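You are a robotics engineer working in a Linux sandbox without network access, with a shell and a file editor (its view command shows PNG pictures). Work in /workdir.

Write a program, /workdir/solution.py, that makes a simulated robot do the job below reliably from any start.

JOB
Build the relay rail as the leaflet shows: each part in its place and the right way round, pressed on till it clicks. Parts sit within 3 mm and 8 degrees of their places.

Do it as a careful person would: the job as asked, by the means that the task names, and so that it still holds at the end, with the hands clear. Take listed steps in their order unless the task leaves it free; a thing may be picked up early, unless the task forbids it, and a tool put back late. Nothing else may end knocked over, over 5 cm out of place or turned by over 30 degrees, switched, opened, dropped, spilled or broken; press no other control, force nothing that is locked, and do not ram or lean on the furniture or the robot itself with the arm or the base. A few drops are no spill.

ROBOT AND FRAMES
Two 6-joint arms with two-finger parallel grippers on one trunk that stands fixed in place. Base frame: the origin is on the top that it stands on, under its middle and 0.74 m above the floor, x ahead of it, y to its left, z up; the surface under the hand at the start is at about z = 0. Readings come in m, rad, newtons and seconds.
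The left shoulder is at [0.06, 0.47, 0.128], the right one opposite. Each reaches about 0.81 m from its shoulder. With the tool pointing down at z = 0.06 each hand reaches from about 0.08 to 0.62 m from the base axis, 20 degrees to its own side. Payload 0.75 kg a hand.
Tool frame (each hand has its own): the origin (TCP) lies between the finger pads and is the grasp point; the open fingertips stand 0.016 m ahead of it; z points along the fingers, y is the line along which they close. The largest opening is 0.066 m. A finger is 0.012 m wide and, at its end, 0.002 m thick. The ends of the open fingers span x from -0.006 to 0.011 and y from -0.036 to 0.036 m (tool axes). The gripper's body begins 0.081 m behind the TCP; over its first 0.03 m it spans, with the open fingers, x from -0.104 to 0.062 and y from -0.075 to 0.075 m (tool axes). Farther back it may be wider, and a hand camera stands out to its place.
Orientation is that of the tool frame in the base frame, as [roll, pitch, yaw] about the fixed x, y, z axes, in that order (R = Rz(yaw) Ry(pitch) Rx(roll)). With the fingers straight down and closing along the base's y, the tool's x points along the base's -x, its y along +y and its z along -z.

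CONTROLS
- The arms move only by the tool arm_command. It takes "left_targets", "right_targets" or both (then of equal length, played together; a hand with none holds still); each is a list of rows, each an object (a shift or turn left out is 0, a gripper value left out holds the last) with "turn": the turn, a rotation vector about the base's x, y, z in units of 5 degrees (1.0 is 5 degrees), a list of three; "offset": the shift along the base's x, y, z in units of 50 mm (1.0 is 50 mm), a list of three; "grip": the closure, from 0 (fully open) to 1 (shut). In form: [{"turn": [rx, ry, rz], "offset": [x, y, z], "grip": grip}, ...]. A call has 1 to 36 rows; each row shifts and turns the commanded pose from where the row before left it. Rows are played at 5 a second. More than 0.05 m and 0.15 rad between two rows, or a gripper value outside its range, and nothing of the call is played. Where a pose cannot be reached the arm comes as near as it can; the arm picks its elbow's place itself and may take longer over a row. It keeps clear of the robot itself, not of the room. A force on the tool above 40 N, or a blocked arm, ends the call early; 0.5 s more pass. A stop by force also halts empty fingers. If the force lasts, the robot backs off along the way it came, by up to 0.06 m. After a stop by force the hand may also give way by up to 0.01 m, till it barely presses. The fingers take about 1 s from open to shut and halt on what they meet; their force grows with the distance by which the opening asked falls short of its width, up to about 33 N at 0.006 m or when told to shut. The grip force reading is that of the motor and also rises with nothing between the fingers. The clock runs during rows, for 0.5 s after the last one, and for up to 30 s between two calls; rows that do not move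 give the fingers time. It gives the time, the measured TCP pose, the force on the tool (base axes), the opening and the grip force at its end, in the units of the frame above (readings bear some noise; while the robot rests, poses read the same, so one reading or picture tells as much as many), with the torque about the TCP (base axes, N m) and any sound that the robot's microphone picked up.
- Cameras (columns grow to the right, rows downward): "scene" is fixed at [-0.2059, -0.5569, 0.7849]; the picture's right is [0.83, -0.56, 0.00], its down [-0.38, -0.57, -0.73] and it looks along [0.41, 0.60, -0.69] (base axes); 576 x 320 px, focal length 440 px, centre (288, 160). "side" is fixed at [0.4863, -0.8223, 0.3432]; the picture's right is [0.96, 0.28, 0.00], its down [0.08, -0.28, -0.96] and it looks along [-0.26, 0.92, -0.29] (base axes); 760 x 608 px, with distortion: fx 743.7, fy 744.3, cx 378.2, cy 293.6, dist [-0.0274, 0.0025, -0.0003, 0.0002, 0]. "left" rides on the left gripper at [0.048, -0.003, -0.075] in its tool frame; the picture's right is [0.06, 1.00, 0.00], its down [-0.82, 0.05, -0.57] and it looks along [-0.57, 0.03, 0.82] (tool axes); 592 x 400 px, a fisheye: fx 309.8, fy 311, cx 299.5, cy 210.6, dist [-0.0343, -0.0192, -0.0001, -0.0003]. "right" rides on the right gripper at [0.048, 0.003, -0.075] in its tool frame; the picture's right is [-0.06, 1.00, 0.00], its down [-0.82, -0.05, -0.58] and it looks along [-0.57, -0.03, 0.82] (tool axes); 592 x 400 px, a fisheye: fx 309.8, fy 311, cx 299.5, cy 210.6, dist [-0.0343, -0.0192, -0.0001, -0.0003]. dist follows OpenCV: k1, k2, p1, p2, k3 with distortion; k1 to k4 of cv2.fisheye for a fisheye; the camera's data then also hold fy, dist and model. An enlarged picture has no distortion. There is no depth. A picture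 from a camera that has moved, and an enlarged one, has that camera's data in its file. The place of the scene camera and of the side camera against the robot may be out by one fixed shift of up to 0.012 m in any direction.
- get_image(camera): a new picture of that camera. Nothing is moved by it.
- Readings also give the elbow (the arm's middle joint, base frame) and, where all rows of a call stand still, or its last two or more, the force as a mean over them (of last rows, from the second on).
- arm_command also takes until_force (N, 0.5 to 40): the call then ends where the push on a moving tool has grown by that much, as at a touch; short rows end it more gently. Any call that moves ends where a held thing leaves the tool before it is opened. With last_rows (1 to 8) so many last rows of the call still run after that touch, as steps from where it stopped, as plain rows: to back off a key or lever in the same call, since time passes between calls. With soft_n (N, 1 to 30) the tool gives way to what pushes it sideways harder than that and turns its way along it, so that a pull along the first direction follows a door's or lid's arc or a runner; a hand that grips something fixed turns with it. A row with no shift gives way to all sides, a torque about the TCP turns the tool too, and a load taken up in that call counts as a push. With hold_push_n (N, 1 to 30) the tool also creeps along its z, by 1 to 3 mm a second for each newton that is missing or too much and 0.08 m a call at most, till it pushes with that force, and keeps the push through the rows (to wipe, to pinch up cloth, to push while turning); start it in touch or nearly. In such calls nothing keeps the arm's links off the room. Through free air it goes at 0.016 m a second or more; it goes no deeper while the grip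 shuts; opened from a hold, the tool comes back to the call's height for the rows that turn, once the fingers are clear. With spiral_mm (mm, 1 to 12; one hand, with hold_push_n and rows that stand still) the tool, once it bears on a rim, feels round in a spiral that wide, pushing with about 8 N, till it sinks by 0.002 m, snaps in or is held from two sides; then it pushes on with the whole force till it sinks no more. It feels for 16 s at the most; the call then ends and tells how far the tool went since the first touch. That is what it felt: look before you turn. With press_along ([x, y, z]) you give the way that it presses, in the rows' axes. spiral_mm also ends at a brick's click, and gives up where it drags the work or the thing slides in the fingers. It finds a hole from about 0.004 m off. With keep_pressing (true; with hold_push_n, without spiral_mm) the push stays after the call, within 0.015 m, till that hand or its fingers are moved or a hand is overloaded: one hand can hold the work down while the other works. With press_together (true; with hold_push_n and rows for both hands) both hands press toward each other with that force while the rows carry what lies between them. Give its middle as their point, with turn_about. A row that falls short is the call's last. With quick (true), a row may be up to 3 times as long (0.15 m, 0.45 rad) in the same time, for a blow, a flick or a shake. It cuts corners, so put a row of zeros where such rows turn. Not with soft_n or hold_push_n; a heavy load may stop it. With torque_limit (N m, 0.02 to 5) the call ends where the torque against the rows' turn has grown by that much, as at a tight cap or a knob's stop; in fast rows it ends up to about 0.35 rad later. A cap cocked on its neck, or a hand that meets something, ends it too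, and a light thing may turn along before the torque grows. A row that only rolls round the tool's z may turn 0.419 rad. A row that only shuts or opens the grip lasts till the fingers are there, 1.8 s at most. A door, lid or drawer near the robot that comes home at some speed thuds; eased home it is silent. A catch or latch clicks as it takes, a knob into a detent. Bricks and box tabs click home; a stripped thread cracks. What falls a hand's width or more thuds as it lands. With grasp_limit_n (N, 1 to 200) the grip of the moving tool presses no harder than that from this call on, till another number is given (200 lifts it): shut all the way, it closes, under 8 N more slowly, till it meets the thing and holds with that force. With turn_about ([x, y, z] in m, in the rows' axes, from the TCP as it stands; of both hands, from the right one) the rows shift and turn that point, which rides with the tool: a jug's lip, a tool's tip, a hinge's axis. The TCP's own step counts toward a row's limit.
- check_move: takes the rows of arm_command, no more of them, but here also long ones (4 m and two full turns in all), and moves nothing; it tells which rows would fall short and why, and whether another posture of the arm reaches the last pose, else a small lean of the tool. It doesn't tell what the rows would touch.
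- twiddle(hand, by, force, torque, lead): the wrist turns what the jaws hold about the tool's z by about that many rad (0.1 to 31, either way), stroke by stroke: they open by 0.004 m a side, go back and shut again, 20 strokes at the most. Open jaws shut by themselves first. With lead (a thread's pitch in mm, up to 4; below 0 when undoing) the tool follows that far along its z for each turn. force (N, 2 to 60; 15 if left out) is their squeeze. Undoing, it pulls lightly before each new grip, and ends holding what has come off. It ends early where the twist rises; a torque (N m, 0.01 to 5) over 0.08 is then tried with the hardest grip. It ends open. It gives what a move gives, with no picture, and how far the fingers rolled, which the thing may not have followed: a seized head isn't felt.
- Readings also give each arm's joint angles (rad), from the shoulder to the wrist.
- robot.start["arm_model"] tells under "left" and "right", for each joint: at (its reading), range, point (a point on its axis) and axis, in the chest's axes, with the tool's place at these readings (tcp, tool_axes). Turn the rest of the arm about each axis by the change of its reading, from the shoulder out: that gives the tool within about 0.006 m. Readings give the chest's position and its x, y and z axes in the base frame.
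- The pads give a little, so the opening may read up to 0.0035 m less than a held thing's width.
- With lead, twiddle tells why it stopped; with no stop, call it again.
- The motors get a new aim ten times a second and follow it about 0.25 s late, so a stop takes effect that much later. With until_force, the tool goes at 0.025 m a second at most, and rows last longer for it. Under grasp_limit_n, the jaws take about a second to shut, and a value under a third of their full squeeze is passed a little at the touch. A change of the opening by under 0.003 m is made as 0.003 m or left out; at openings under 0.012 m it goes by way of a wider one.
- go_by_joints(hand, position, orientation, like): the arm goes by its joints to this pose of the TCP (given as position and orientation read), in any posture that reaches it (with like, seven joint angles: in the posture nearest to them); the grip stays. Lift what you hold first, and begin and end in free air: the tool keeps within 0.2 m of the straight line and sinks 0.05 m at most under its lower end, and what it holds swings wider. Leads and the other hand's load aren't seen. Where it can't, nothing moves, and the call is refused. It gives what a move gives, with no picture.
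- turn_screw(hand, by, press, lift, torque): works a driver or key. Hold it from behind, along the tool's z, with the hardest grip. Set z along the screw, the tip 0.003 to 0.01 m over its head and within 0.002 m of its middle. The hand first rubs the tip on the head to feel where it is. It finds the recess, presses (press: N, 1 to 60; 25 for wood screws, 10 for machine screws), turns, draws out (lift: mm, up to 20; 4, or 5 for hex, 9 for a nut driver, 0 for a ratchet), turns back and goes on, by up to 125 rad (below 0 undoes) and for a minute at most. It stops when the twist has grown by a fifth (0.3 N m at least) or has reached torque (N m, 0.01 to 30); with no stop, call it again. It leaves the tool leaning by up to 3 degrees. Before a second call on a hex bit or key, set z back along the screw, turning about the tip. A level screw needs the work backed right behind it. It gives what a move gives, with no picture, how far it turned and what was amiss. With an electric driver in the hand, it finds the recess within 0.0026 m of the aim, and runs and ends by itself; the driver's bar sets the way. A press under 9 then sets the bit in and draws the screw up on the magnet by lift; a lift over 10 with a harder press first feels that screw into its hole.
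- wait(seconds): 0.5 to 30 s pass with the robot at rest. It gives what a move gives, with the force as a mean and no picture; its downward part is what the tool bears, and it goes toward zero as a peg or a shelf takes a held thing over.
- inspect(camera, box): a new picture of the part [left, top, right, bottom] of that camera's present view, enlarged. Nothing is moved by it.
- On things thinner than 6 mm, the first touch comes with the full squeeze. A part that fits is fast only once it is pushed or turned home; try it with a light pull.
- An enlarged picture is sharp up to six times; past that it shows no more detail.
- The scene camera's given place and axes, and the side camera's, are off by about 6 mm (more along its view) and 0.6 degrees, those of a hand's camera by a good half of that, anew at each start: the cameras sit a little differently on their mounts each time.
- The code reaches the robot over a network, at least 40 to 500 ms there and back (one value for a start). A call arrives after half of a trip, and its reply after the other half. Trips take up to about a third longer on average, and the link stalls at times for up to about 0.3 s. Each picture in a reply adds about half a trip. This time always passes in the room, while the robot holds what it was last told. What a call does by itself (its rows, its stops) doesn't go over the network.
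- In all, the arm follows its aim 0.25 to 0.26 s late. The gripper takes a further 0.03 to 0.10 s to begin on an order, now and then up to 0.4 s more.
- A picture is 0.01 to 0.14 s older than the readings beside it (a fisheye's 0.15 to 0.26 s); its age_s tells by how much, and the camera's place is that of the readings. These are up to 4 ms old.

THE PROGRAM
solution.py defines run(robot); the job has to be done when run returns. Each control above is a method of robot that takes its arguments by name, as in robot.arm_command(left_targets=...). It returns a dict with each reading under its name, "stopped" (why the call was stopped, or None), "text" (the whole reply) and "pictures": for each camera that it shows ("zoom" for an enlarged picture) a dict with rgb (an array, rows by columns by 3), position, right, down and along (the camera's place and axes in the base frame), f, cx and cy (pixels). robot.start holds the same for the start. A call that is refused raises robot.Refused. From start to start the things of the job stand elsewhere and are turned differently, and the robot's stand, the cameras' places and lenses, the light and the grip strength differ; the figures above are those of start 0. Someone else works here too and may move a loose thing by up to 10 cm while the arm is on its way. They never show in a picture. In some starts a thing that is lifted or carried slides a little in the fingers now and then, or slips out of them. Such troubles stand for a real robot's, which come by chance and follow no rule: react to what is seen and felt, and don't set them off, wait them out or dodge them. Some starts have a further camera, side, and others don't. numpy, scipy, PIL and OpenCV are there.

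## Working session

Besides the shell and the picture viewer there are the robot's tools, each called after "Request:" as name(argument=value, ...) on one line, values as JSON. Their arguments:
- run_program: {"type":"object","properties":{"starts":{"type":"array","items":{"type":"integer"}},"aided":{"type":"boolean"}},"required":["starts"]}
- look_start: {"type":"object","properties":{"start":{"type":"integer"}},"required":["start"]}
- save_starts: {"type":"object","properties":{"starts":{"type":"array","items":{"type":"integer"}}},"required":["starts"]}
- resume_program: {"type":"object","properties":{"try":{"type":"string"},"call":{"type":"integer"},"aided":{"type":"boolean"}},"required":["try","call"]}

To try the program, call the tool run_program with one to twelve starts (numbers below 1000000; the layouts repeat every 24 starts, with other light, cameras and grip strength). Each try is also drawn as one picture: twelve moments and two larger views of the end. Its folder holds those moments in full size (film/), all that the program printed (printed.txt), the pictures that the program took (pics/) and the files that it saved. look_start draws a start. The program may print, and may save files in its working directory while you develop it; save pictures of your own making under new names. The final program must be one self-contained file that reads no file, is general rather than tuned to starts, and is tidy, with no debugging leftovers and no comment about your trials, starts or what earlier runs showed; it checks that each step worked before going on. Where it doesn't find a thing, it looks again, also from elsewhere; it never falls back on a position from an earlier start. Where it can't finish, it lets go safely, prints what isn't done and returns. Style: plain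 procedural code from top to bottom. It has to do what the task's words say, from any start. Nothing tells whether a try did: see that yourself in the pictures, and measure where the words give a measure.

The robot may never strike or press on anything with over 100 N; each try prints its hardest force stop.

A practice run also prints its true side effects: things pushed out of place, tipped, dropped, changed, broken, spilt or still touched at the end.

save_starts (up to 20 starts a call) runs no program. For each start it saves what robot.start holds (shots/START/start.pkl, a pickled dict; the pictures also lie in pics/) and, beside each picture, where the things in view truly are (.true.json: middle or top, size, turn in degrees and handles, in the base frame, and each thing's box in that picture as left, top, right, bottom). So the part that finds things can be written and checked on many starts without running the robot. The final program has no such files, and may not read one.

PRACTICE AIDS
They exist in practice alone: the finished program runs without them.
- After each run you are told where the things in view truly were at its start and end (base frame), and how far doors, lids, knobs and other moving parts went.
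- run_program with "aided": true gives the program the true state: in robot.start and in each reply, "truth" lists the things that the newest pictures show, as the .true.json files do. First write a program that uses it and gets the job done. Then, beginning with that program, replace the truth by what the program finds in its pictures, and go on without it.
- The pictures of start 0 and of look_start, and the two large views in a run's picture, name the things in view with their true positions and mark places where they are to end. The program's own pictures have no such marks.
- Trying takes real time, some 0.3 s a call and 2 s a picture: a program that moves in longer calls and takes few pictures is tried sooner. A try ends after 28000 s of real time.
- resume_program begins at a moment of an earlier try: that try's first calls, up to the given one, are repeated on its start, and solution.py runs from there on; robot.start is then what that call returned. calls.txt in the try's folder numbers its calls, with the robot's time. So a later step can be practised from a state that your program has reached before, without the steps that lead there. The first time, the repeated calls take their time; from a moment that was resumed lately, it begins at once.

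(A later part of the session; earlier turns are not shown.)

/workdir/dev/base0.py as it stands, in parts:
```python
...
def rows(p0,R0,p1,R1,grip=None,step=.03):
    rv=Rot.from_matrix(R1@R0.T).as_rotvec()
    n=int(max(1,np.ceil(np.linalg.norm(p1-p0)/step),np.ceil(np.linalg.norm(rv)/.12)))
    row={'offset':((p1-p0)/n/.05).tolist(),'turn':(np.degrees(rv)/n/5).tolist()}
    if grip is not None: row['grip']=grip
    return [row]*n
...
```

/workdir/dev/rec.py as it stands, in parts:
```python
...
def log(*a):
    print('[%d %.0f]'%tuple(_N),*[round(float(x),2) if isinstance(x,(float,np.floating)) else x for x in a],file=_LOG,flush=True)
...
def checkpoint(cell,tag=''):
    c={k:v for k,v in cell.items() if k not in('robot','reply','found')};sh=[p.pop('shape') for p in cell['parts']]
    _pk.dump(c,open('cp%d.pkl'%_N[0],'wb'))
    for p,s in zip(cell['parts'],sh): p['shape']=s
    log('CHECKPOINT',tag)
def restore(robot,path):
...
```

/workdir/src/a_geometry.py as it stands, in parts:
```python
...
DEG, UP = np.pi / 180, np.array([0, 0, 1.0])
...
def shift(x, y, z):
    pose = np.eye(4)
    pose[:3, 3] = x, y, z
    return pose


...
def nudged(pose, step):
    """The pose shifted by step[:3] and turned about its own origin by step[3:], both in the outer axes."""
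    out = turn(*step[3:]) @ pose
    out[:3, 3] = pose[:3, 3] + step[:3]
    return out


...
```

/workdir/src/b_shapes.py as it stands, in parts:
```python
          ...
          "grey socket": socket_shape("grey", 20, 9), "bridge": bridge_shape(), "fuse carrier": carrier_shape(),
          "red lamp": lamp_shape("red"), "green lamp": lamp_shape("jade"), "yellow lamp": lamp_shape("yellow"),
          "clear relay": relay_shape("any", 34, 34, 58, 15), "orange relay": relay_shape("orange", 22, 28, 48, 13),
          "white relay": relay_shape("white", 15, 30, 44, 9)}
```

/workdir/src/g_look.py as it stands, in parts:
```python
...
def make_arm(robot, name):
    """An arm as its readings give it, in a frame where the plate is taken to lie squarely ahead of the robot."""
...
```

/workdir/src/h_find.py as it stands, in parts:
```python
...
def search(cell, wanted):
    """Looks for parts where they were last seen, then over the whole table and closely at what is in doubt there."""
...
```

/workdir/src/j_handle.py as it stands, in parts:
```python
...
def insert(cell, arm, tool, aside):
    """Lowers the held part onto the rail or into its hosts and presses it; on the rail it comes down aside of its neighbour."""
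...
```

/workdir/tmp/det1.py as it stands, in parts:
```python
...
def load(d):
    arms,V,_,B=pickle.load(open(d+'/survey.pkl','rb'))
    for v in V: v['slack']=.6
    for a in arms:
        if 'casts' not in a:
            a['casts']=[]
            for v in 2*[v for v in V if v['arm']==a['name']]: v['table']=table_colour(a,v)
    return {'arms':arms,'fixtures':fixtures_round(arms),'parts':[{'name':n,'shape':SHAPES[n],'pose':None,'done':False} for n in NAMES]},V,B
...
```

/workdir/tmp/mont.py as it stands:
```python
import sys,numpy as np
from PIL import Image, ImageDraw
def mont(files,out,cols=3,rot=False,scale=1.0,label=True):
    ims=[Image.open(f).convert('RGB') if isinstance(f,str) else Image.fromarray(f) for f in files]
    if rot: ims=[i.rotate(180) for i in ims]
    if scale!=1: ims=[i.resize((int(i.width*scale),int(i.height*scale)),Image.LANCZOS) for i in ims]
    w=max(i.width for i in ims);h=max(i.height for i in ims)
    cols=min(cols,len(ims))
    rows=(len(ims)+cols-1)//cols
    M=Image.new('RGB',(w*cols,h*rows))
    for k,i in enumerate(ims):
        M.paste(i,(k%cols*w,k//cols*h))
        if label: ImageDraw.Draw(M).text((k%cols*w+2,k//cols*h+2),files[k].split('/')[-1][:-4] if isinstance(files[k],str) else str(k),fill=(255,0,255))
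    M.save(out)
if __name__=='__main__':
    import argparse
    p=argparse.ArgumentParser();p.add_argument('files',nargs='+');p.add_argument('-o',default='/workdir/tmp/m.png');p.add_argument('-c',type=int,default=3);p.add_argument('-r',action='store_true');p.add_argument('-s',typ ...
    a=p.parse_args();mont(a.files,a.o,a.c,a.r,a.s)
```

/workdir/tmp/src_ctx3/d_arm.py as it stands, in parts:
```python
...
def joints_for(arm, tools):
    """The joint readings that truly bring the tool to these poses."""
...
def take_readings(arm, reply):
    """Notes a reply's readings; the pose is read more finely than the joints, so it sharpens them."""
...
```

View /workdir/runs/021_start24/film.png

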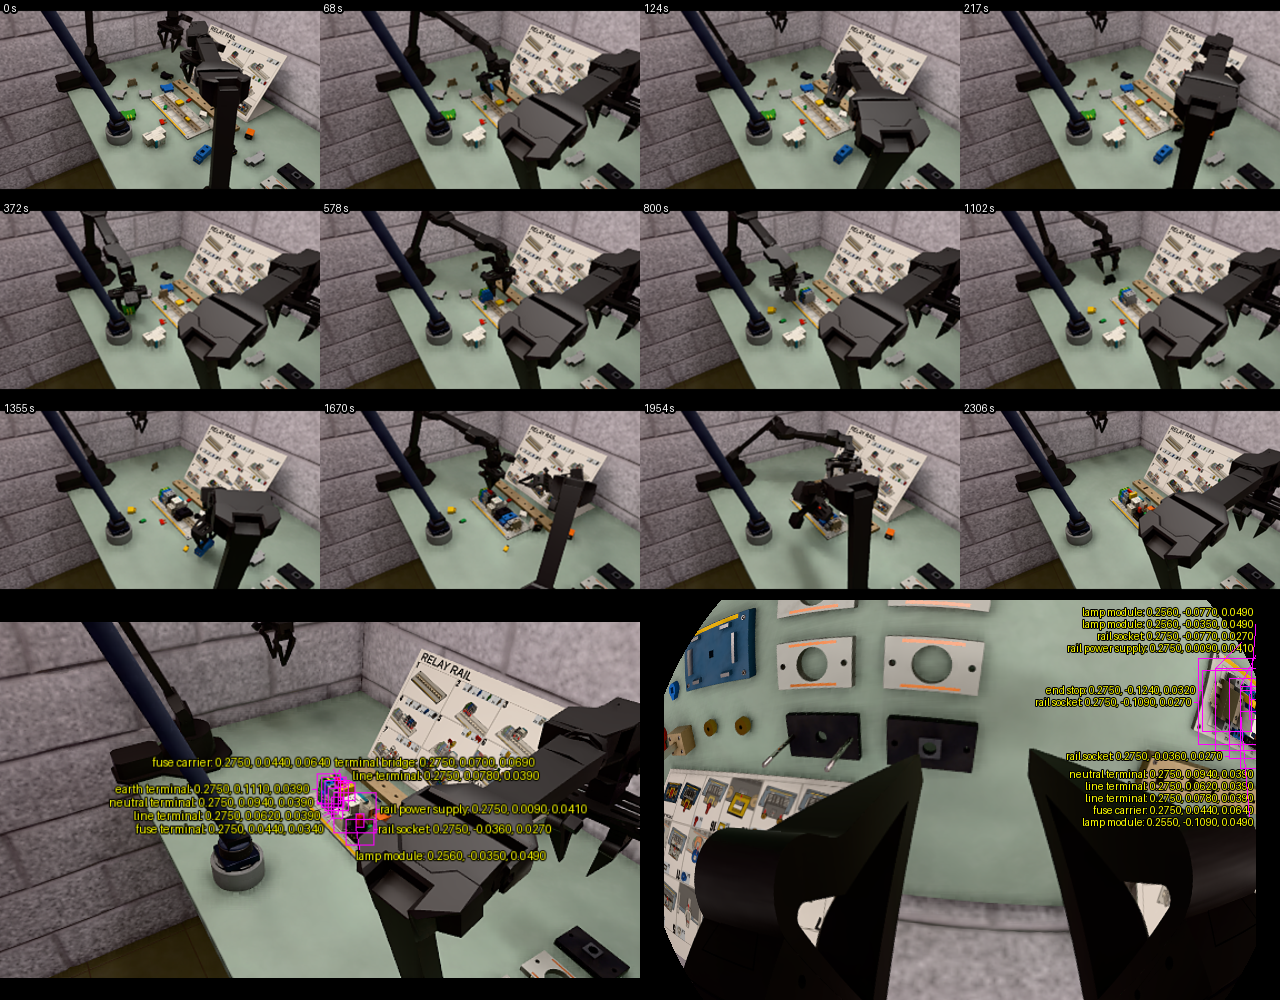

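```bash
cd /workdir && cp -r src tmp/src_021; for s in 43 26; do echo == $s; grep -E "PLAN|LOST|EXAMINE|PUSH|REPLY|no route|refused" runs/021_start$s/log.txt | sed 's/array//g; s/  */ /g' | cut -c1-130 | awk '{k=$3" "$4" "$5" "$NF; if(k==p){n++}else{if(n)print "   ... x"n; n=0; print}; p=k}'; done
```

```text
== 43
[20 61] no route left [-0.26 -0.21 2.26 -0.69 1.16 1.21] [-1.89 -0.56 2.77 1.17 1.06 0.54]
[121 330] PLAN end stop 1 ('left', -1, True, ([ 0. , 0. , 27.09]), ([ 0., -0., -1.]))
[141 368] REPLY None ['heard: snap']
[146 372] EXAMINE end stop True 0.6 [0.21 0.15 0.6 ] clicks 1 1
[153 385] LOST red lamp [115.89 2.27 13.34]
[153 385] LOST orange relay [243.05 139.65 9.49]
[153 385] PLAN earth terminal 1 ('left', 22, False, ([ 0. , 0. , 49.05]), ([1., 0., 0.]))
[173 419] PLAN earth terminal 2 ('left', 6, True, ([-2.7, 0. , 45. ]), ([ 0.64, 0. , -0.77]))
[196 461] REPLY None ['heard: snap']
[201 465] EXAMINE earth terminal True 0.64 [ 0.01 0.03 -0.07] clicks 2 2
[208 477] PLAN neutral terminal 1 ('left', 23, False, ([ 0. , 0. , 49.05]), ([-1., 0., -0.]))
[229 510] PLAN neutral terminal 2 ('left', 6, True, ([ 2.7, 0. , 45. ]), ([-0.64, 0. , -0.77]))
[252 552] REPLY None ['heard: snap']
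[257 557] EXAMINE neutral terminal True 0.7 [ 0.02 -0.08 0.07] clicks 3 3
[264 570] PLAN line terminal 1 ('left', 23, False, ([ 0., 0., 45.]), ([-1., 0., -0.]))
[272 586] REPLY stopped in row 7 (left hand): the held thing left the tool; the commanded pose is now the measured one []
[272 586] LOST line terminal [-187.62 76.85 116.02]
[273 587] no route left [-0.54 -0.08 2.04 -0.03 1.05 0.13] [-1.54 -0.03 2.22 -0.03 0.96 2.21]
[286 610] PLAN line terminal 2 ('left', 23, False, ([ 0. , 0. , 49.05]), ([-1., 0., -0.]))
[309 647] PLAN line terminal 3 ('left', 5, True, ([ 2.7, 0. , 45. ]), ([-0.64, 0. , -0.77]))
[334 692] REPLY None ['heard: snap']
[339 696] EXAMINE line terminal True 0.54 [-0.04 -0.03 -0.04] clicks 4 4
[346 707] PLAN line terminal 1 ('left', 21, True, ([-2.7, 0. , 45. ]), ([ 0.64, 0. , -0.77]))
[349 714] REPLY None ["left hand out of reach, approached as far as the arm can: row 3 (row 3: the arm would meet the robot's body
[357 724] PLAN line terminal 2 ('left', 19, True, ([-2.7, 0. , 45. ]), ([ 0.64, 0. , -0.77]))
[360 732] REPLY None ["left hand out of reach, approached as far as the arm can: row 3 (row 3: the arm would meet the robot's body
[371 746] PLAN line terminal 3 ('left', 19, True, ([-2.7, 0. , 45. ]), ([ 0.64, 0. , -0.77]))
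[372 750] REPLY None ["left hand out of reach, approached as far as the arm can: row 10 (row 10: the arm would meet the robot's bo
[376 757] REPLY None ["left hand out of reach, approached as far as the arm can: row 3 (row 3: the arm would meet the robot's body
[387 771] PLAN line terminal 4 ('left', 21, True, ([-2.7, 0. , 45. ]), ([ 0.64, 0. , -0.77]))
[388 775] REPLY None ["left hand out of reach, approached as far as the arm can: row 10 (row 10: the arm would meet the robot's bo
[392 783] REPLY None ["left hand out of reach, approached as far as the arm can: row 3 (row 3: the arm would meet the robot's body
[403 797] PLAN line terminal 5 ('left', 14, True, ([-2.7, 0. , 45. ]), ([ 0.64, 0. , -0.77]))
[404 801] REPLY None ["left hand out of reach, approached as far as the arm can: row 10 (row 10: the arm would meet the robot's bo
[408 808] REPLY None ["left hand out of reach, approached as far as the arm can: row 3 (row 3: the arm would meet the robot's body
[419 822] PLAN line terminal 6 ('left', 17, True, ([-2.7, 0. , 45. ]), ([ 0.64, 0. , -0.77]))
[420 826] REPLY None ["left hand out of reach, approached as far as the arm can: row 9 (row 9: the arm would meet the robot's body
   ... x1
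[435 847] PLAN line terminal 7 ('left', 19, True, ([-2.7, 0. , 45. ]), ([ 0.77, 0. , -0.64]))
[436 852] REPLY None ["left hand out of reach, approached as far as the arm can: row 17 (row 17: the arm would meet the robot's bo
[440 861] REPLY None ["left hand out of reach, approached as far as the arm can: row 4 (row 4: the arm would meet the robot's body
[451 876] PLAN line terminal 8 ('left', 20, True, ([-2.7, 0. , 45. ]), ([ 0.64, 0. , -0.77]))
[451 876] no route left [-2.2 -0.43 2.66 0.67 1.22 -0.47] [-0.26 -0.24 2.79 -1.07 1.08 2.56]
[460 888] PLAN line terminal 9 ('left', 29, True, ([-2.7, 0. , 45. ]), ([ 0.64, 0. , -0.77]))
[463 896] REPLY None ["left hand out of reach, approached as far as the arm can: row 3 (row 3: the arm would meet the robot's body
[474 911] PLAN line terminal 10 ('left', 13, True, ([-2.7, 0. , 45. ]), ([ 0.64, 0. , -0.77]))
[477 920] REPLY None ["left hand out of reach, approached as far as the arm can: row 3 (row 3: the arm would meet the robot's body
[488 934] PLAN line terminal 11 ('left', 28, True, ([-2.7, 0. , 45. ]), ([ 0.64, 0. , -0.77]))
[491 944] REPLY None ["left hand out of reach, approached as far as the arm can: row 3 (row 3: the arm would meet the robot's body
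[502 957] PLAN line terminal 12 ('left', 22, True, ([-2.7, 0. , 45. ]), ([ 0.64, 0. , -0.77]))
[505 967] REPLY None ["left hand out of reach, approached as far as the arm can: row 3 (row 3: the arm would meet the robot's body
[516 981] PLAN line terminal 13 ('left', 12, True, ([-2.7, 0. , 45. ]), ([ 0.64, 0. , -0.77]))
[517 984] REPLY None ["left hand out of reach, approached as far as the arm can: row 10 (row 10: the arm would meet the robot's bo
[521 992] REPLY None ["left hand out of reach, approached as far as the arm can: row 3 (row 3: the arm would meet the robot's body
[532 1006] PLAN line terminal 14 ('left', 27, False, ([-6. , 0. , 49.05]), ([0.94, 0. , 0.34]))
[555 1042] PLAN line terminal 15 ('left', 28, False, ([ 0., 0., 45.]), ([1., 0., 0.]))
[578 1080] PLAN line terminal 16 ('left', 23, True, ([-2.7, 0. , 45. ]), ([ 0.64, 0. , -0.77]))
[600 1123] REPLY None ['heard: snap']
[605 1128] EXAMINE line terminal True 0.51 [-0.12 0.04 -0.24] clicks 5 5
[612 1140] PLAN fuse terminal 1 ('left', 22, False, ([ 0. , 0. , 39.6]), ([-1., 0., -0.]))
[632 1175] PLAN fuse terminal 2 ('left', 5, True, ([ 0., 0., 36.]), ([-0.64, 0. , -0.77]))
[657 1218] REPLY None ['heard: snap']
[662 1223] EXAMINE fuse terminal True 0.47 [-0.47 0.04 -0.17] clicks 6 6
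[669 1239] PLAN power supply 1 ('left', 21, False, ([16., 0., 49.]), ([-0.77, 0. , -0.64]))
[690 1278] PLAN power supply 2 ('left', -2, True, ([ 0. , 0. , 44.95]), ([ 0., 0., -1.]))
[717 1319] REPLY None ['heard: snap']
[722 1323] EXAMINE power supply True 0.57 [ 0.2 -0.01 0. ] clicks 7 7
[729 1338] PLAN white relay aside 1 ('right', 29, False, ([ 2.47, 0. , 21.85]), ([-0.98, 0. , 0.17]))
[749 1376] PLAN black socket 1 ('right', 0, True, ([ 0. , 0. , 27.8]), ([-0.17, 0. , -0.98]))
[771 1418] REPLY None ['heard: snap']
[776 1423] EXAMINE black socket True 0.59 [ 0.33 0.15 -0.12] clicks 8 8
[783 1437] PLAN red lamp aside 1 ('left', 52, False, ([-1.44, -1.2 , 15. ]), ([-0.17, 0.98, 0. ]))
[807 1479] PLAN blue socket 1 ('right', -1, True, ([ 0., 0., 26.]), ([ 0., 0., -1.]))
[815 1496] REPLY stopped in row 11 (right hand): the held thing left the tool; the commanded pose is now the measured one []
[815 1496] LOST blue socket [148.79 -18.91 73.99]
[816 1497] no route right [ 1.11 0.47 1.41 0.03 1.36 -0.96] [ 1.13 0.68 1.06 0.03 1.45 -0.45]
[828 1517] PLAN blue socket 2 ('right', 17, False, ([-5.4, 0. , 27.8]), ([ 0.5 , 0. , -0.87]))
[852 1565] PLAN blue socket 3 ('right', -4, True, ([ 0., 0., 26.]), ([ 0., 0., -1.]))
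   ... x1
[896 1639] REPLY None ['heard: snap']
[901 1644] EXAMINE blue socket True 0.63 [ 0.47 0.18 -0.06] clicks 9 9
[908 1656] PLAN grey socket 1 ('right', 14, True, ([ 0., 0., 30.]), ([-0.64, 0. , -0.77]))
[935 1705] REPLY None ['heard: snap']
[940 1710] EXAMINE grey socket True 0.52 [ 0.32 0.14 -0.63] clicks 10 10
[947 1722] PLAN end stop 1 ('left', 3, True, ([ 0., 0., 40.]), ([ 0., -0., -1.]))
[981 1781] REPLY None ['heard: snap']
[986 1785] EXAMINE end stop True 0.6 [0.02 0.08 0.19] clicks 11 11
[993 1799] PLAN bridge 1 ('left', 23, True, ([ 0. , -2.5, 22.7]), ([ 0. , 0.77, -0.64]))
[994 1806] REPLY None ["left hand out of reach, approached as far as the arm can: row 21 (row 21: the arm would meet the robot's b
[996 1808] REPLY None ["left hand out of reach, approached as far as the arm can: row 4 (row 4: the arm would meet the robot's bod
   ... x1
[1005 1819] PLAN bridge 2 ('left', 23, True, ([ 0. , -2.5, 22.7]), ([ 0. , 0.77, -0.64]))
[1006 1824] REPLY None ["left hand out of reach, approached as far as the arm can: row 9 (row 9: the arm would meet the robot's bo
   ... x2
[1021 1845] PLAN bridge 3 ('left', 20, True, ([ 0. , -2.5, 20. ]), ([ 0. , 0.64, -0.77]))
[1022 1850] REPLY None ["left hand out of reach, approached as far as the arm can: row 12 (row 12: the arm would meet the robot's 
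[1024 1853] REPLY None ["left hand out of reach, approached as far as the arm can: row 5 (row 5: the arm would meet the robot's bo
   ... x2
[1038 1870] PLAN bridge 4 ('left', 21, True, ([ 0. , -2.5, 20. ]), ([ 0. , 0.64, -0.77]))
[1039 1874] REPLY None ["left hand out of reach, approached as far as the arm can: row 8 (row 8: the arm would meet the robot's bo
   ... x2
[1045 1881] REPLY stopped in row 3 (left hand): the arm was blocked (arm near the robot's body); the commanded pose is now the mea
[1047 1884] REPLY None ["left hand out of reach, approached as far as the arm can: row 4 (row 4: the arm would meet the robot's bo
   ... x2
[1059 1897] REPLY None ["left hand out of reach, approached as far as the arm can: row 11 (row 11: the arm would meet the robot's 
[1061 1900] REPLY None ["left hand out of reach, approached as far as the arm can: row 5 (row 5: the arm would meet the robot's bo
   ... x1
[1067 1906] PLAN bridge 5 ('left', 20, True, ([ 0. , -2.5, 22.7]), ([ 0. , 0.77, -0.64]))
[1068 1912] REPLY None ["left hand out of reach, approached as far as the arm can: row 19 (row 19: the arm would meet the robot's 
[1070 1914] REPLY None ["left hand out of reach, approached as far as the arm can: row 3 (row 3: the arm would meet the robot's bo
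   ... x3
[1084 1930] REPLY None ["left hand out of reach, approached as far as the arm can: row 11 (row 11: the arm would meet the robot's 
[1086 1933] REPLY None ["left hand out of reach, approached as far as the arm can: row 5 (row 5: the arm would meet the robot's bo
   ... x1
[1092 1939] PLAN bridge 6 ('left', 15, True, ([ 0. , -2.5, 22.7]), ([ 0. , 0.77, -0.64]))
[1093 1946] REPLY None ["left hand out of reach, approached as far as the arm can: row 26 (row 26: the arm would meet the robot's 
[1095 1948] REPLY None ["left hand out of reach, approached as far as the arm can: row 4 (row 4: the arm would meet the robot's bo
   ... x1
[1105 1960] REPLY None ["left hand out of reach, approached as far as the arm can: row 11 (row 11: the arm would meet the robot's 
[1107 1963] REPLY None ["left hand out of reach, approached as far as the arm can: row 5 (row 5: the arm would meet the robot's bo
   ... x1
[1113 1968] PLAN bridge 7 ('left', 14, True, ([ 0. , -2.5, 22.7]), ([ 0. , 0.77, -0.64]))
[1114 1973] REPLY None ["left hand out of reach, approached as far as the arm can: row 14 (row 14: the arm would meet the robot's 
[1116 1975] REPLY None ["left hand out of reach, approached as far as the arm can: row 4 (row 4: the arm would meet the robot's bo
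[1116 1975] go_by_joints refused it found no way there; nothing moved
[1117 1976] REPLY None ["left hand out of reach, approached as far as the arm can: row 3 (row 3: the arm would meet the robot's bo
[1117 1976] go_by_joints refused it found no way there; nothing moved
[1118 1978] REPLY None ["left hand out of reach, approached as far as the arm can: row 3 (row 3: the arm would meet the robot's bo
   ... x1
[1130 1995] PLAN bridge 8 ('left', 16, True, ([ 0. , -2.5, 22.7]), ([ 0. , 0.77, -0.64]))
[1131 2000] REPLY None ["left hand out of reach, approached as far as the arm can: row 16 (row 16: the arm would meet the robot's 
[1133 2003] REPLY None ["left hand out of reach, approached as far as the arm can: row 5 (row 5: the arm would meet the robot's bo
   ... x5
[1153 2026] PLAN bridge 9 ('left', 23, True, ([ 0. , -2.5, 20. ]), ([ 0. , 0.64, -0.77]))
[1154 2033] REPLY None ["left hand out of reach, approached as far as the arm can: row 20 (row 20: the arm would meet the robot's 
[1156 2035] REPLY None ["left hand out of reach, approached as far as the arm can: row 4 (row 4: the arm would meet the robot's bo
   ... x3
[1172 2052] PLAN bridge 10 ('left', 16, True, ([ 0. , -2.5, 22.7]), ([ 0. , 0.77, -0.64]))
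[1173 2058] REPLY None ["left hand out of reach, approached as far as the arm can: row 24 (row 24: the arm would meet the robot's 
[1175 2061] REPLY None ["left hand out of reach, approached as far as the arm can: row 3 (row 3: the arm would meet the robot's bo
[1175 2061] go_by_joints refused it found no way there; nothing moved
[1176 2062] REPLY None ["left hand out of reach, approached as far as the arm can: row 3 (row 3: the arm would meet the robot's bo
[1176 2062] go_by_joints refused it found no way there; nothing moved
[1186 2076] PLAN bridge 11 ('left', 13, True, ([ 0. , -2.5, 22.7]), ([ 0. , 0.77, -0.64]))
[1187 2082] REPLY None ["left hand out of reach, approached as far as the arm can: row 23 (row 23: the arm would meet the robot's 
[1189 2084] REPLY None ["left hand out of reach, approached as far as the arm can: row 3 (row 3: the arm would meet the robot's bo
   ... x3
[1203 2100] REPLY None ["left hand out of reach, approached as far as the arm can: row 11 (row 11: the arm would meet the robot's 
[1205 2103] REPLY None ["left hand out of reach, approached as far as the arm can: row 5 (row 5: the arm would meet the robot's bo
   ... x1
[1211 2109] PLAN bridge 12 ('left', 18, True, ([ 0. , -2.5, 20. ]), ([ 0. , 0.64, -0.77]))
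[1212 2116] REPLY None ["left hand out of reach, approached as far as the arm can: row 24 (row 24: the arm would meet the robot's 
[1214 2119] REPLY None ["left hand out of reach, approached as far as the arm can: row 4 (row 4: the arm would meet the robot's bo
   ... x3
[1230 2136] PLAN bridge 13 ('left', 17, True, ([ 0. , -2.5, 20. ]), ([ 0. , 0.64, -0.77]))
[1231 2143] REPLY None ["left hand out of reach, approached as far as the arm can: row 23 (row 23: the arm would meet the robot's 
[1233 2145] REPLY None ["left hand out of reach, approached as far as the arm can: row 3 (row 3: the arm would meet the robot's bo
   ... x1
[1245 2158] PLAN bridge 14 ('left', 30, True, ([ 0. , -2.5, 20. ]), ([ 0. , 0.64, -0.77]))
[1246 2165] REPLY None ["left hand out of reach, approached as far as the arm can: row 20 (row 20: the arm would meet the robot's 
[1248 2167] REPLY None ["left hand out of reach, approached as far as the arm can: row 4 (row 4: the arm would meet the robot's bo
   ... x2
[1262 2182] PLAN bridge 15 ('left', 24, True, ([ 0. , -2.5, 20. ]), ([ 0. , 0.64, -0.77]))
[1263 2189] REPLY None ["left hand out of reach, approached as far as the arm can: row 20 (row 20: the arm would meet the robot's 
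[1265 2191] REPLY None ["left hand out of reach, approached as far as the arm can: row 4 (row 4: the arm would meet the robot's bo
   ... x1
[1269 2196] REPLY stopped in row 2 (left hand): the arm was blocked (arm near the robot's body); the commanded pose is now the mea
[1271 2198] REPLY None ["left hand out of reach, approached as far as the arm can: row 3 (row 3: the arm would meet the robot's bo
   ... x4
[1289 2218] PLAN bridge 16 ('left', 29, True, ([ 0. , -2.5, 22.7]), ([ 0. , 0.77, -0.64]))
[1290 2226] REPLY None ["left hand out of reach, approached as far as the arm can: row 26 (row 26: the arm would meet the robot's 
[1292 2228] REPLY None ["left hand out of reach, approached as far as the arm can: row 3 (row 3: the arm would meet the robot's bo
   ... x3
[1308 2245] PLAN bridge 17 ('left', 29, True, ([ 0. , -2.5, 20. ]), ([ 0. , 0.64, -0.77]))
[1309 2254] REPLY None ["left hand out of reach, approached as far as the arm can: row 33 (row 33: the arm would meet the robot's 
[1311 2257] REPLY None ["left hand out of reach, approached as far as the arm can: row 4 (row 4: the arm would meet the robot's bo
   ... x1
[1323 2270] PLAN bridge 18 ('left', 19, True, ([ 0. , -2.5, 22.7]), ([ 0. , 0.77, -0.64]))
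[1324 2277] REPLY None ["left hand out of reach, approached as far as the arm can: row 20 (row 20: the arm would meet the robot's 
[1326 2279] REPLY None ["left hand out of reach, approached as far as the arm can: row 3 (row 3: the arm would meet the robot's bo
   ... x1
[1336 2292] REPLY None ["left hand out of reach, approached as far as the arm can: row 11 (row 11: the arm would meet the robot's 
[1338 2294] REPLY None ["left hand out of reach, approached as far as the arm can: row 4 (row 4: the arm would meet the robot's bo
   ... x1
[1344 2300] PLAN bridge 19 ('left', 37, True, ([ 0. , -2.5, 22.7]), ([ 0. , 0.77, -0.64]))
[1345 2308] REPLY None ["left hand out of reach, approached as far as the arm can: row 26 (row 26: the arm would meet the robot's 
[1347 2310] REPLY None ["left hand out of reach, approached as far as the arm can: row 3 (row 3: the arm would meet the robot's bo
   ... x2
[1361 2326] PLAN bridge 20 ('left', 18, True, ([ 0. , -2.5, 22.7]), ([ 0. , 0.77, -0.64]))
[1362 2334] REPLY None ["left hand out of reach, approached as far as the arm can: row 26 (row 26: the arm would meet the robot's 
[1364 2336] REPLY None ["left hand out of reach, approached as far as the arm can: row 3 (row 3: the arm would meet the robot's bo
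   ... x1
[1376 2349] PLAN bridge 21 ('left', 13, True, ([ 0. , -2.5, 22.7]), ([ 0. , 0.77, -0.64]))
[1377 2355] REPLY None ["left hand out of reach, approached as far as the arm can: row 20 (row 20: the arm would meet the robot's 
[1379 2357] REPLY None ["left hand out of reach, approached as far as the arm can: row 3 (row 3: the arm would meet the robot's bo
   ... x2
[1393 2373] PLAN bridge 22 ('left', 14, True, ([ 0. , -2.5, 20. ]), ([ 0. , 0.64, -0.77]))
[1394 2379] REPLY None ["left hand out of reach, approached as far as the arm can: row 23 (row 23: the arm would meet the robot's 
[1396 2381] REPLY None ["left hand out of reach, approached as far as the arm can: row 4 (row 4: the arm would meet the robot's bo
   ... x3
[1410 2399] REPLY None ["left hand out of reach, approached as far as the arm can: row 11 (row 11: the arm would meet the robot's 
[1412 2401] REPLY None ["left hand out of reach, approached as far as the arm can: row 5 (row 5: the arm would meet the robot's bo
   ... x1
[1418 2407] PLAN bridge 23 ('left', 32, True, ([ 0. , -2.5, 22.7]), ([ 0. , 0.77, -0.64]))
[1419 2412] REPLY None ["left hand out of reach, approached as far as the arm can: row 11 (row 11: the arm would meet the robot's 
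[1421 2415] REPLY None ["left hand out of reach, approached as far as the arm can: row 8 (row 8: the arm would meet the robot's bo
   ... x1
[1425 2420] REPLY stopped in row 2 (left hand): the arm was blocked (arm near the robot's body); the commanded pose is now the mea
[1435 2434] PLAN bridge 24 ('left', 17, True, ([ 0. , -2.5, 22.7]), ([ 0. , 0.77, -0.64]))
[1436 2439] REPLY None ["left hand out of reach, approached as far as the arm can: row 16 (row 16: the arm would meet the robot's 
[1438 2441] REPLY None ["left hand out of reach, approached as far as the arm can: row 4 (row 4: the arm would meet the robot's bo
== 26
[120 336] PLAN end stop 1 ('left', -1, True, ([ 0. , 0. , 27.09]), ([ 0., -0., -1.]))
[143 375] REPLY None ['heard: snap']
[148 380] EXAMINE end stop True 0.61 [-0.1 0.03 -0.21] clicks 1 1
[155 393] PLAN earth terminal 1 ('left', 13, True, ([ 0. , 0. , 49.05]), ([ 0.87, 0. , -0.5 ]))
[176 437] REPLY None ['heard: snap']
[181 441] EXAMINE earth terminal True 0.66 [ 0.33 0.08 -0. ] clicks 2 2
[188 457] PLAN neutral terminal 1 ('left', 23, False, ([-6., 0., 45.]), ([ 0.87, 0. , -0.5 ]))
[208 501] PLAN neutral terminal 2 ('left', 0, True, ([-2.7 , 0. , 40.95]), ([ 0.17, 0. , -0.98]))
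[236 554] REPLY None ['heard: snap']
[241 560] EXAMINE neutral terminal True 0.69 [-0.2 0.05 -0.08] clicks 3 3
[248 573] PLAN fuse carrier aside 1 ('left', 27, False, ([ 2.7 , 0. , 28.01]), ([-0.98, 0. , 0.17]))
[268 615] PLAN line terminal 1 ('left', 25, False, ([ 0., 0., 45.]), ([-1., 0., -0.]))
[288 648] PLAN line terminal 2 ('left', 6, True, ([ 2.7, 0. , 45. ]), ([-0.64, 0. , -0.77]))
[324 724] REPLY None ['heard: snap']
[329 729] EXAMINE line terminal True 0.4 [ 0.14 0.13 -0.09] clicks 4 4
[336 744] PLAN line terminal 1 ('left', 21, False, ([-2.7, 0. , 45. ]), ([ 0.77, 0. , -0.64]))
[356 782] LOST bridge [107.42 76.85 4.16]
[356 782] PLAN line terminal 2 ('left', 0, True, ([-2.7 , 0. , 40.95]), ([ 0.17, 0. , -0.98]))
[385 833] REPLY None ['heard: snap']
[390 837] EXAMINE line terminal True 0.24 [0.08 0.1 0.03] clicks 5 5
[397 852] PLAN fuse terminal 1 ('left', 20, False, ([ 0., 0., 36.]), ([ 0.87, 0. , -0.5 ]))
[398 856] REPLY None ["left hand out of reach, approached as far as the arm can: row 7 (row 7: the arm would meet the robot's body
   ... x1
[400 858] go_by_joints refused it found no way there; nothing moved
[401 859] REPLY None ["left hand out of reach, approached as far as the arm can: row 2 (row 2: the arm would meet the robot's body
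[401 859] go_by_joints refused it found no way there; nothing moved
[406 866] REPLY None ["left hand out of reach, approached as far as the arm can: row 5 (row 5: the arm would meet the robot's body
   ... x2
[414 875] PLAN fuse terminal 2 ('left', 20, False, ([ 0., 0., 36.]), ([ 0.87, 0. , -0.5 ]))
[437 917] PLAN fuse terminal 3 ('left', -1, True, ([ 0., 0., 36.]), ([ 0.34, 0. , -0.94]))
[466 970] REPLY None ['heard: snap']
[471 975] EXAMINE fuse terminal True 0.48 [-0.19 -0.1 0.09] clicks 6 6
[478 990] PLAN power supply 1 ('right', 18, False, ([ 7.2, 0. , 49. ]), ([-0.77, 0. , -0.64]))
[498 1028] PLAN power supply 2 ('right', -2, True, ([ 0. , 0. , 44.95]), ([ 0., 0., -1.]))
[528 1080] REPLY None ['heard: snap']
[533 1085] EXAMINE power supply True 0.52 [-0.01 -0.02 0. ] clicks 7 7
[533 1085] no route left [-2.02 0.06 2.45 1.45 1.21 0. ] [-0.15 -0.35 1.9 0. 1.55 0. ]
   ... x1
[540 1099] PLAN red lamp aside 1 ('left', 37, False, ([ 0. , -1.35, 23.13]), ([0., 1., 0.]))
[549 1124] PLAN red lamp aside 2 ('right', 37, False, ([ 0. , -1.35, 23.13]), ([ 0. , 0.98, -0.17]))
[563 1158] PLAN red lamp aside 3 ('left', 38, False, ([ 0. , -1.35, 23.13]), ([0., 1., 0.]))
[576 1194] PLAN red lamp aside 4 ('right', 41, False, ([ 0. , -3. , 23.13]), ([ 0. , 0.64, -0.77]))
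[590 1231] PLAN red lamp aside 5 ('right', 39, False, ([ 0. , -1.35, 23.13]), ([0., 1., 0.]))
   ... x1
[612 1292] LOST black socket [356.59 122.38 15.63]
[624 1316] PLAN black socket 2 ('right', -3, True, ([ 0., 0., 26.]), ([ 0., 0., -1.]))
   ... x1
[646 1353] LOST black socket [356.52 121.97 15.13]
[652 1367] LOST red lamp [41.97 33.76 12.68]
[661 1382] PLAN black socket 5 ('right', -4, True, ([ 0., 0., 26.]), ([ 0., 0., -1.]))
[672 1401] PLAN black socket 6 ('right', -6, True, ([ 0. , 0. , 27.8]), ([-0.34, 0. , -0.94]))
[683 1424] PLAN black socket 7 ('right', -6, True, ([ 0., 0., 26.]), ([ 0., 0., -1.]))
[695 1447] LOST black socket [356.35 122.42 15.26]
```

```bash
cd /workdir && cat > dev/sum.py <<'E'
"""sum.py RUNDIR... : one compact line per mounted part. P<call><arm><cost><M mount|T table|A aside>, g gripped, x miss, f<N> snap force, ..."""
import sys,re
AB={'end stop':'es','earth terminal':'et','neutral terminal':'nt','line terminal':'lt','fuse terminal':'ft','power supply':'ps','black socket':'ks','blue socket':'bs','grey socket':'gs','bridge':'br','fuse carrier':'fc','red lamp':'rl','green lamp':'gl','yellow lamp':'yl','clear relay':'cr','orange relay':'or','white relay':'wr'}
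for d in sys.argv[1:]:
    out=[];line=[];force=0;started=False
    def add(t):
        if line and line[-1][0]==t: line[-1][1]+=1
        else: line.append([t,1])
    def flush():
        global line
        out.append(' '.join(t+('*%d'%n if n>1 else '') for t,n in line)[:420]);line=[]
    for l in open('/workdir/runs/'+d.replace('runs/','')+'/log.txt'):
        for k,v in AB.items(): l=l.replace(k,v)
        m=re.match(r'\[(\d+) (\d+)\] (.*)',l)
        if not m: continue
        n,t,r=m.groups();w=r.split()
        if w[0]=='CHECKPOINT' and not started: started=True;add('survey@'+n);flush()
        elif w[0]=='PLAN':
            q=re.search(r"\('(.)\w+', (-?\d+), (\w+)",r)
            add('%s@%s:%s'%(w[1],n,(q[1].upper()+q[2]+('A' if 'aside' in r else 'M' if q[3]=='True' else 'T')) if q else 'NONE'))
        elif w[0]=='take':
            if abs(float(w[-1])+.9-float(w[-2]))>=2.4: add('MISS(%s/%s)'%(w[-1],w[-2]))
        elif w[0]=='LOST': add('LOST-'+w[1])
        elif w[0]=='press': force=w[1]
        elif w[0]=='mount': add('m' if float(w[2])<1e4 else 'mX')
        elif w[0]=='no': add('nr')
        elif w[0]=='PUSH': add('PUSH-'+w[1])
        elif w[0].isupper() and w[0] not in('REPLY','EXAMINE','CHECKPOINT'): add(w[0])
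        elif w[0]=='Traceback': add('TRACEBACK')
        elif w[0]=='REPLY':
            for key,tag in (('snap','f%s'%force),('pop','POP'),('thud','THUD'),('left the tool','DROP'),('out of reach','oor'),('blocked','BLOCKED'),('force','FORCE')):
                if key in r: add(tag)
        elif w[0]=='EXAMINE':
            add(('ok' if w[2]=='True' else 'BAD')+w[3][1:])
            if w[2]=='True': flush()
    add('end@%s %ss'%(n,t));flush();print('==',d);print(' | '.join(out))
E
python dev/sum.py 021_start24 021_start29; grep -h "out of reach" runs/021_start*/log.txt | sed 's/.*as the arm can//; s/[0-9]\+/N/g' | cut -c1-260 | sort | uniq -c | sort -rn | head -5
```

```text
== 021_start24
survey@110 | es@116:L-1M m f9 ok.48 | et@151:L25T et@172:R10M m f12 ok.68 | nt@209:L27T nt@231:R10M m f18 ok.63 | fc@270:L27A gl@290:L29A gl@298:L29A lt@318:L33T nr lt@324:L33T lt@348:R9M m f21 ok.49 | lt@391:L31T lt@411:L0M m*4 lt@451:L0M m*4 lt@490:L-2M m f15 ok.29 | LOST-br ft@529:L21T LOST-yl ft@549:L0M m f12 ok.6 | ps@583:R22T ps@603:R4M m f18 ok.53 | yl@638:R39A ks@658:R-1M m nr*3 f15 ok.5 | bs@693:R-1M m f12 ok.66 | gs@728:R16M m f15 ok.38 | es@763:L7M m*3 f9 ok.63 | br@817:L19M br@825:L17M br@837:R16M m ok.52 | PUSH-br ok.51 | f7 ok.47 | fc@896:L8M m f15 ok.75 | rl@934:L27T rl@954:L8M m f15 ok.46 | gl@991:L18M m f15 ok.52 | yl@1029:R9M m f15 ok.78 | cr@1065:R22T cr@1085:R4M m f21 ok.45 | or@1125:R26T or@1145:R9M m f18 ok.68 | wr@1182:R30T wr@1202:R14M m f24 ok.44 | end@1238 2296s
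== 021_start29
nr survey@112 | LOST-yl es@118:L-1M m f12 ok.67 | et@153:L25T et@174:R9M et@188:L8M m f6 ok.67 | nt@221:L21T nt@242:L0M m f12 ok.67 | lt@282:L23T oor*3 LOST-lt oor*2 LOST-yl lt@307:L24T LOST-yl lt@339:L20M m DROP LOST-lt nr*4 lt@362:L23T lt@385:L-7M m f15 ok.33 | lt@420:L2M m f15 ok.27 | wr@458:L29A ft@479:R21M m DROP LOST-ft nr ft@502:L-1M m*4 ft@549:L-2M ft@563:R-3M m f9 ok.73 | ps@597:R19T ps@618:L-2M m*4 ps@663:L-2M m*4 ps@705:L-4M m*4 ps@748:R-7M nr*4 ps@759:R-9M nr ps@776:R-5M m f18 ok.57 | rl@814:R35A ks@835:R-1M m f15 ok.6 | bs@871:R0M oor*3 bs@883:R-2M oor*7 bs@906:R-3M oor bs@921:R-6M oor*3 bs@936:R-4M oor bs@950:R-6M oor*3 bs@969:R-9M oor*3 bs@984:R-9M oor bs@998:R-9M oor*7 bs@1024:R-4M oor*8 bs@1053:R-3M oor*3 bs@1068:R0M oor*3 bs@1081:R-2M oor*3 bs@1096:R0M m f18 ok.71 | LOST-gl gs@1131:R13M m f9 ok.54 | es@1166:L8M es@1176:L6M es@1189:L7M LOST-or es@1202:L7M es@1215:L2M es@1228:L1M es@1241:L-1M es@1254:L7M es@1267:L-2M m*4 es@1310:R3M m f9 ok.67 | br@1345:L27M m f6 ok.52 | fc@1381:L12M fc@1391:L10M m f18 ok.71 | rl@1429:R10M m*2 f12 ok.47 | gl@1480:L26T gl@1490:L26T gl@1503:L28T gl@1516:L30T gl@1529:L28T gl@1542:L31T gl@1565:L6M m*3 f24 ok.53 | yl@1629:L33T yl@1654:R12M m f15 ok.73 | cr@1688:R21T cr@1710:R7M m f21 ok.44 | or@1749:R9M m f24 ok.68 | wr@1788:R14M m f18 ok.43 | end@1816 3524s
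    195 : row N (row N: the arm would meet the robot's body; short by N.N m and N.N rad)"]
```

```bash
cd /workdir && cat > dev/lg.sh <<'E'
#!/bin/bash
# lg.sh RUN FROM TO [regex]
awk -v a=$2 -v b=$3 '{n=substr($1,2)+0; if(n>=a&&n<=b)print}' /workdir/runs/$1/log.txt | grep -E "${4:-.}" | sed -E 's/array//g; s/^\[([0-9]+) [0-9]+\]/\1/; s/ +/ /g; s/\[ /[/g' | cut -c1-140 | tr '\n' ';'; echo
E
chmod +x dev/lg.sh; dev/lg.sh 021_start24 411 445; dev/lg.sh 021_start29 502 540 "steer|down|press|mount|hold";  dev/lg.sh 021_start29 618 655 "steer|down|press|mount|hold"; dev/lg.sh 021_start29 1166 1202
```

```text
411 measure line terminal 0.47 [-0.5 -0. -0.5 -0.1 0.1 0.1] gap [-1.06] [-0. 0. 1.];411 PLAN line terminal 2 ('left', 0, True, ([-2.7 , 0. , 40.95]), ([0.17, 0. , -0.98]));414 refit line terminal 0.48 [-0.4 0. -0.5 -0.2 -0.2 -0.1];414 colour 0.94 0.73;415 steer 0 [-0.1 -0.7 1.9];416 steer 1 [1. -0.2 -0.6];417 steer 2 [-1.5 0.9 -0.7];418 steer 3 [0.2 0.9 0.8];419 take [0.18 0.9 0.84] width 46.0 45.4;420 mount cost 0.07;423 register 0.62 [0.2 0.2 -0.2 -0.2 -0. -0.1];424 register 0.44 [-0.5 -0.2 0.1 -0.3 0.1 -0. ];424 refit line terminal 0.1 [0.1 -0.2 1.1 -0.2 -0.2 -0.1];424 hold 0.1 [0.1 -0.2 1.1 -0.2 -0.2 -0.1];425 mount cost 0.07;428 register 0.63 [0. 0.1 -0.5 -0.3 0. -0. ];429 register 0.48 [-0.4 -0.4 0.3 -0.3 0.1 0. ];429 refit line terminal 0.11 [0.2 -0.1 1.3 -0.1 -0.2 -0.1];429 hold 0.11 [0.2 -0.1 1.3 -0.1 -0.2 -0.1];430 mount cost 0.07;433 register 0.64 [0.1 0. -0.4 -0.2 0. -0.1];434 register 0.47 [-0.7 -0.3 0.3 -0.3 0.1 0. ];434 refit line terminal 0.11 [-0.3 -0.1 1.2 -0. 1.1 0.3];434 hold 0.11 [-0.3 -0.1 1.2 -0. 1.1 0.3];435 mount cost 0.07;437 refit line terminal 0.1 [0.3 -0.2 0.2 -0.2 -0.1 -0.1];437 hold 0.14 [0.5 -0.6 -6.8 -5.9 -10.7 0.2];438 steer 0 [-0.8 -1.2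 0.7];439 steer 1 [-0.6 1. -0.1];440 steer 2 [-0.1 0.2 -0.3];442 CHECKPOINT ;
505 steer 0 [0.4 0.1 -4.3];506 steer 1 [0.4 0.1 -0.8];507 steer 2 [-0.2 -0.3 -1.3];508 steer 3 [-0.4 -0.2 -2.6];509 steer 4 [-0.2 -0.4 -1.2];511 mount cost 0.7;515 hold 0.53 [-0.4 -0.4 0.9 0.3 0.5 0.2];516 steer 0 [-0.8 -1. -8.2];518 mount cost 0.42;522 hold 0.5 [-0. 0. 0.1 0. -0.1 0. ];523 steer 0 [-0.5 -0.8 -8.7];525 mount cost 0.4;529 hold 0.54 [0.1 0.3 0.2 -0.2 0. -0.3];530 steer 0 [1.3 -0.8 -8.9];532 mount cost 0.44;534 hold 0.69 [-0. -0.3 -1.2 -0.3 0. 0.1];535 steer 0 [0.9 -0.6 -6. ];536 steer 1 [-0.7 0.5 -1.5];537 steer 2 [0.1 0.6 0.7];
621 steer 0 [0.7 -1.7 -6.5];622 steer 1 [1. -0.6 -0.9];623 steer 2 [0.6 1.3 0.8];624 steer 3 [0.4 0.3 0.1];626 mount cost 0.0;630 hold 0.51 [0.3 -0.1 2.7 0.4 -0.2 0.4];631 steer 0 [-0.2 -1.6 -9.4];633 mount cost 0.0;637 hold 0.52 [-0.1 0.3 0.1 -0. 0.1 0.2];638 steer 0 [0.4 -1.6 -9.5];640 mount cost 0.0;644 hold 0.52 [0.2 -0.2 0. 0. -0.2 -0.1];645 steer 0 [-0.7 -1.1 -9.9];647 mount cost 0.0;649 hold 0.67 [0.3 -0.3 -1. 0.2 0.4 -0.2];650 steer 0 [1.2 -1.5 -6.1];651 steer 1 [1.2 0.4 -1. ];652 steer 2 [0.6 0.5 1.2];
1166 measure end stop 0.64 [-0.5 -0.4 -0.3 0.1 0.3 0.1] gap [-0.87] [-0. -0. 1.];1166 found green lamp 0.5 [-219.95 -2.99 3.76] [-0. 1. 0.];1166 PLAN end stop 1 ('left', 8, True, ([-1.35, 0. , 35.1 ]), ([-0.34, 0. , -0.94]));1168 refit end stop 0.47 [0.3 0.1 -0.2 -0.4 0.1 -0.1];1168 colour 0.94 0.48;1169 steer 0 [1.8 -3.3 -7.2];1170 CHECKPOINT ;1176 measure end stop 0.73 [0.3 -0.1 0.3 0.4 -0. -0.1] gap [-0.84] [-0. 0. 1.];1176 PLAN end stop 2 ('left', 6, True, ([-1.35, 0. , 35.1 ]), ([-0.34, 0. , -0.94]));1178 refit end stop 0.47 [-0.1 0.1 -0.2 -0.3 -0.1 -0. ];1178 colour 0.94 0.48;1179 steer 0 [1.4 -3. -7. ];1180 CHECKPOINT ;1189 measure end stop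 0.73 [0.2 -0.1 0.2 0.3 0.1 0.2] gap [-0.82] [-0. -0. 1.];1189 PLAN end stop 3 ('left', 7, True, ([-1.35, 0. , 35.1 ]), ([-0.34, 0. , -0.94]));1191 refit end stop 0.46 [-0.3 0.3 -0.2 -0. 0. -0.2];1191 colour 0.94 0.49;1192 steer 0 [1.1 -3. -6.8];1193 CHECKPOINT ;1202 measure end stop 0.73 [0.2 -0.4 0.2 -0.1 -0.1 0.2] gap [-0.91] [0. -0. 1.];1202 gone 0.2 1;1202 LOST orange relay [226.72 68.58 10.21];1202 PLAN end stop 4 ('left', 7, True, ([-1.35, 0. , 35.1 ]), ([-0.34, 0. , -0.94]));
```

```bash
cd /workdir && cat dev/lib.py && cat > tmp/ext1.py <<'E'
import sys;sys.path.insert(0,"/workdir/dev")
from lib import *
import pickle,glob
out={}
for d in sorted(glob.glob('runs/%s_*'%sys.argv[1])):
    f=open(d+'/rec.pkl','rb');st=pickle.load(f)
    class R: start=st
    arms={n:make_arm(R,n) for n in('left','right')};D={n:[] for n in arms};k=0
    while 1:
        try: n,kw,r=pickle.load(f)
        except EOFError: break
        k+=1
        if n=='go_by_joints':
            a=arms[kw['hand']];T=shift(*(np.array(kw['position'])*1000-a['origin']));T[:3,:3]=Rot.from_euler('xyz',kw['orientation']).as_matrix();a['aim']=T;a['in_step']=True;take_readings(a,r)
        if n=='arm_command':
            (h,rows),=kw.items();a=arms[h[:-8]];q0=a['joints'];aims=[]
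            for row in rows:
                a['aim']=nudged(a['aim'],np.r_[np.array(row.get('offset',[0,0,0]))*50,np.array(row.get('turn',[0,0,0]))*5*DEG]);aims.append(a['aim'])
            take_readings(a,r);bad=[v for x,v in r.items() if 'out of reach' in x]
            D[h[:-8]].append(dict(k=k,q0=q0,q=a['joints'],aims=joints_for(dict(shoulder=np.eye(4),offsets=0),np.array(aims)),ok=a['in_step'] and not(r['stopped'] or bad),step=a['in_step'],bad=bad,opening=a['opening'],gf=r[h[:-8]+'_grip_force'],ft=r[h[:-8]+'_ft_force'],moving='turn' in rows[0],other=arms['left' if h[0]=='r' else 'right']['joints'],heard=r.get('heard','')))
            if r['stopped'] or bad: a['in_step']=False
    out[d[5:]]=D
pickle.dump(out,open('tmp/moves%s.pkl'%sys.argv[1],'wb'))
E
python tmp/ext1.py 021; du -sh runs; df -h /workdir | tail -1
```

```text
import glob,sys,pickle,time,os,json
sys.path.insert(0,'/workdir/tmp')
os.environ.setdefault('OPENBLAS_NUM_THREADS','1')
for _f in sorted(glob.glob('/workdir/src/*.py')): exec(compile(open(_f).read(),_f,'exec'))
from mont import mont
from scipy.spatial.transform import Rotation as Rot
np.set_printoptions(precision=2,suppress=True,linewidth=170)
def draw(view,items,s=1,screens=None,gamma=.7,r=20):
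    im=(255*(view['rgb']/255)**gamma).astype(np.uint8)
    im=cv2.resize(im,None,fx=s,fy=s,interpolation=cv2.INTER_CUBIC)
    for k,it in enumerate(items):
        col=it[2] if len(it)>2 else (255,0,255)
        for p in outline(it[0],it[1],view,screens)['pixels']:
            cv2.circle(im,tuple(np.round(((p+.5)*s-.5)*16).astype(int).tolist()),r,col,-1,cv2.LINE_AA,4)
    return im
def records(path):
    f=open(path+'/rec.pkl','rb');yield pickle.load(f)
    while True:
        try: n,k,r=pickle.load(f)
        except Exception: return
        for p in r['pictures'].values(): p['rgb']=cv2.imdecode(p['rgb'],1)
        yield n,k,r
def fish(pose,pic,P):
    L=carry(inverse(pose),P);r=np.hypot(L[...,0],L[...,1])+1e-9;th=np.arctan2(r,L[...,2]);k=pic['dist'];td=np.where(th<1.4,th*(1+k[0]*th**2+k[1]*th**4+k[2]*th**6+k[3]*th**8),9)
    return np.stack([L[...,0]/r*td*pic['f']+pic['cx']-.5,L[...,1]/r*td*pic['fy']+pic['cy']-.5],-1).astype(np.float32)
class Fake:
    def __init__(s,r): s.r=r
    def inspect(s,**k): return s.r
def load_cp(path):
    cell=pickle.load(open('/workdir/runs/'+path,'rb'))
    for p in cell['parts']: p['shape']=SHAPES[p['name']]
    return cell
def views_from(d,cell,n=0,only=None):
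    """call number -> view, rebuilt from a run's record with the cell's calibration"""
    R=records('/workdir/runs/'+d);next(R);arms={a['name']:dict(a) for a in cell['arms']};out={}
    for name,k,r in R:
        n+=1
        if name!='inspect':
            for a in arms.values():
                if a['name']+'_position' in r: take_readings(a,r)
        elif k['camera'] in arms and (only is None or n in only): out[n]=snap({'robot':Fake(r)},arms[k['camera']],np.zeros(3),50)
    return out
def log(*a): pass
def save_view(*a): pass
def dd(a,b,S=None):
    m=np.eye(4) if S is None else shift(*S['middle'])
    return (difference(a@m,b@m)*[1,1,1,57.3,57.3,57.3]).round(1)
4.1G	runs
/dev/vda        252G  5.8G   76G   8% /
```

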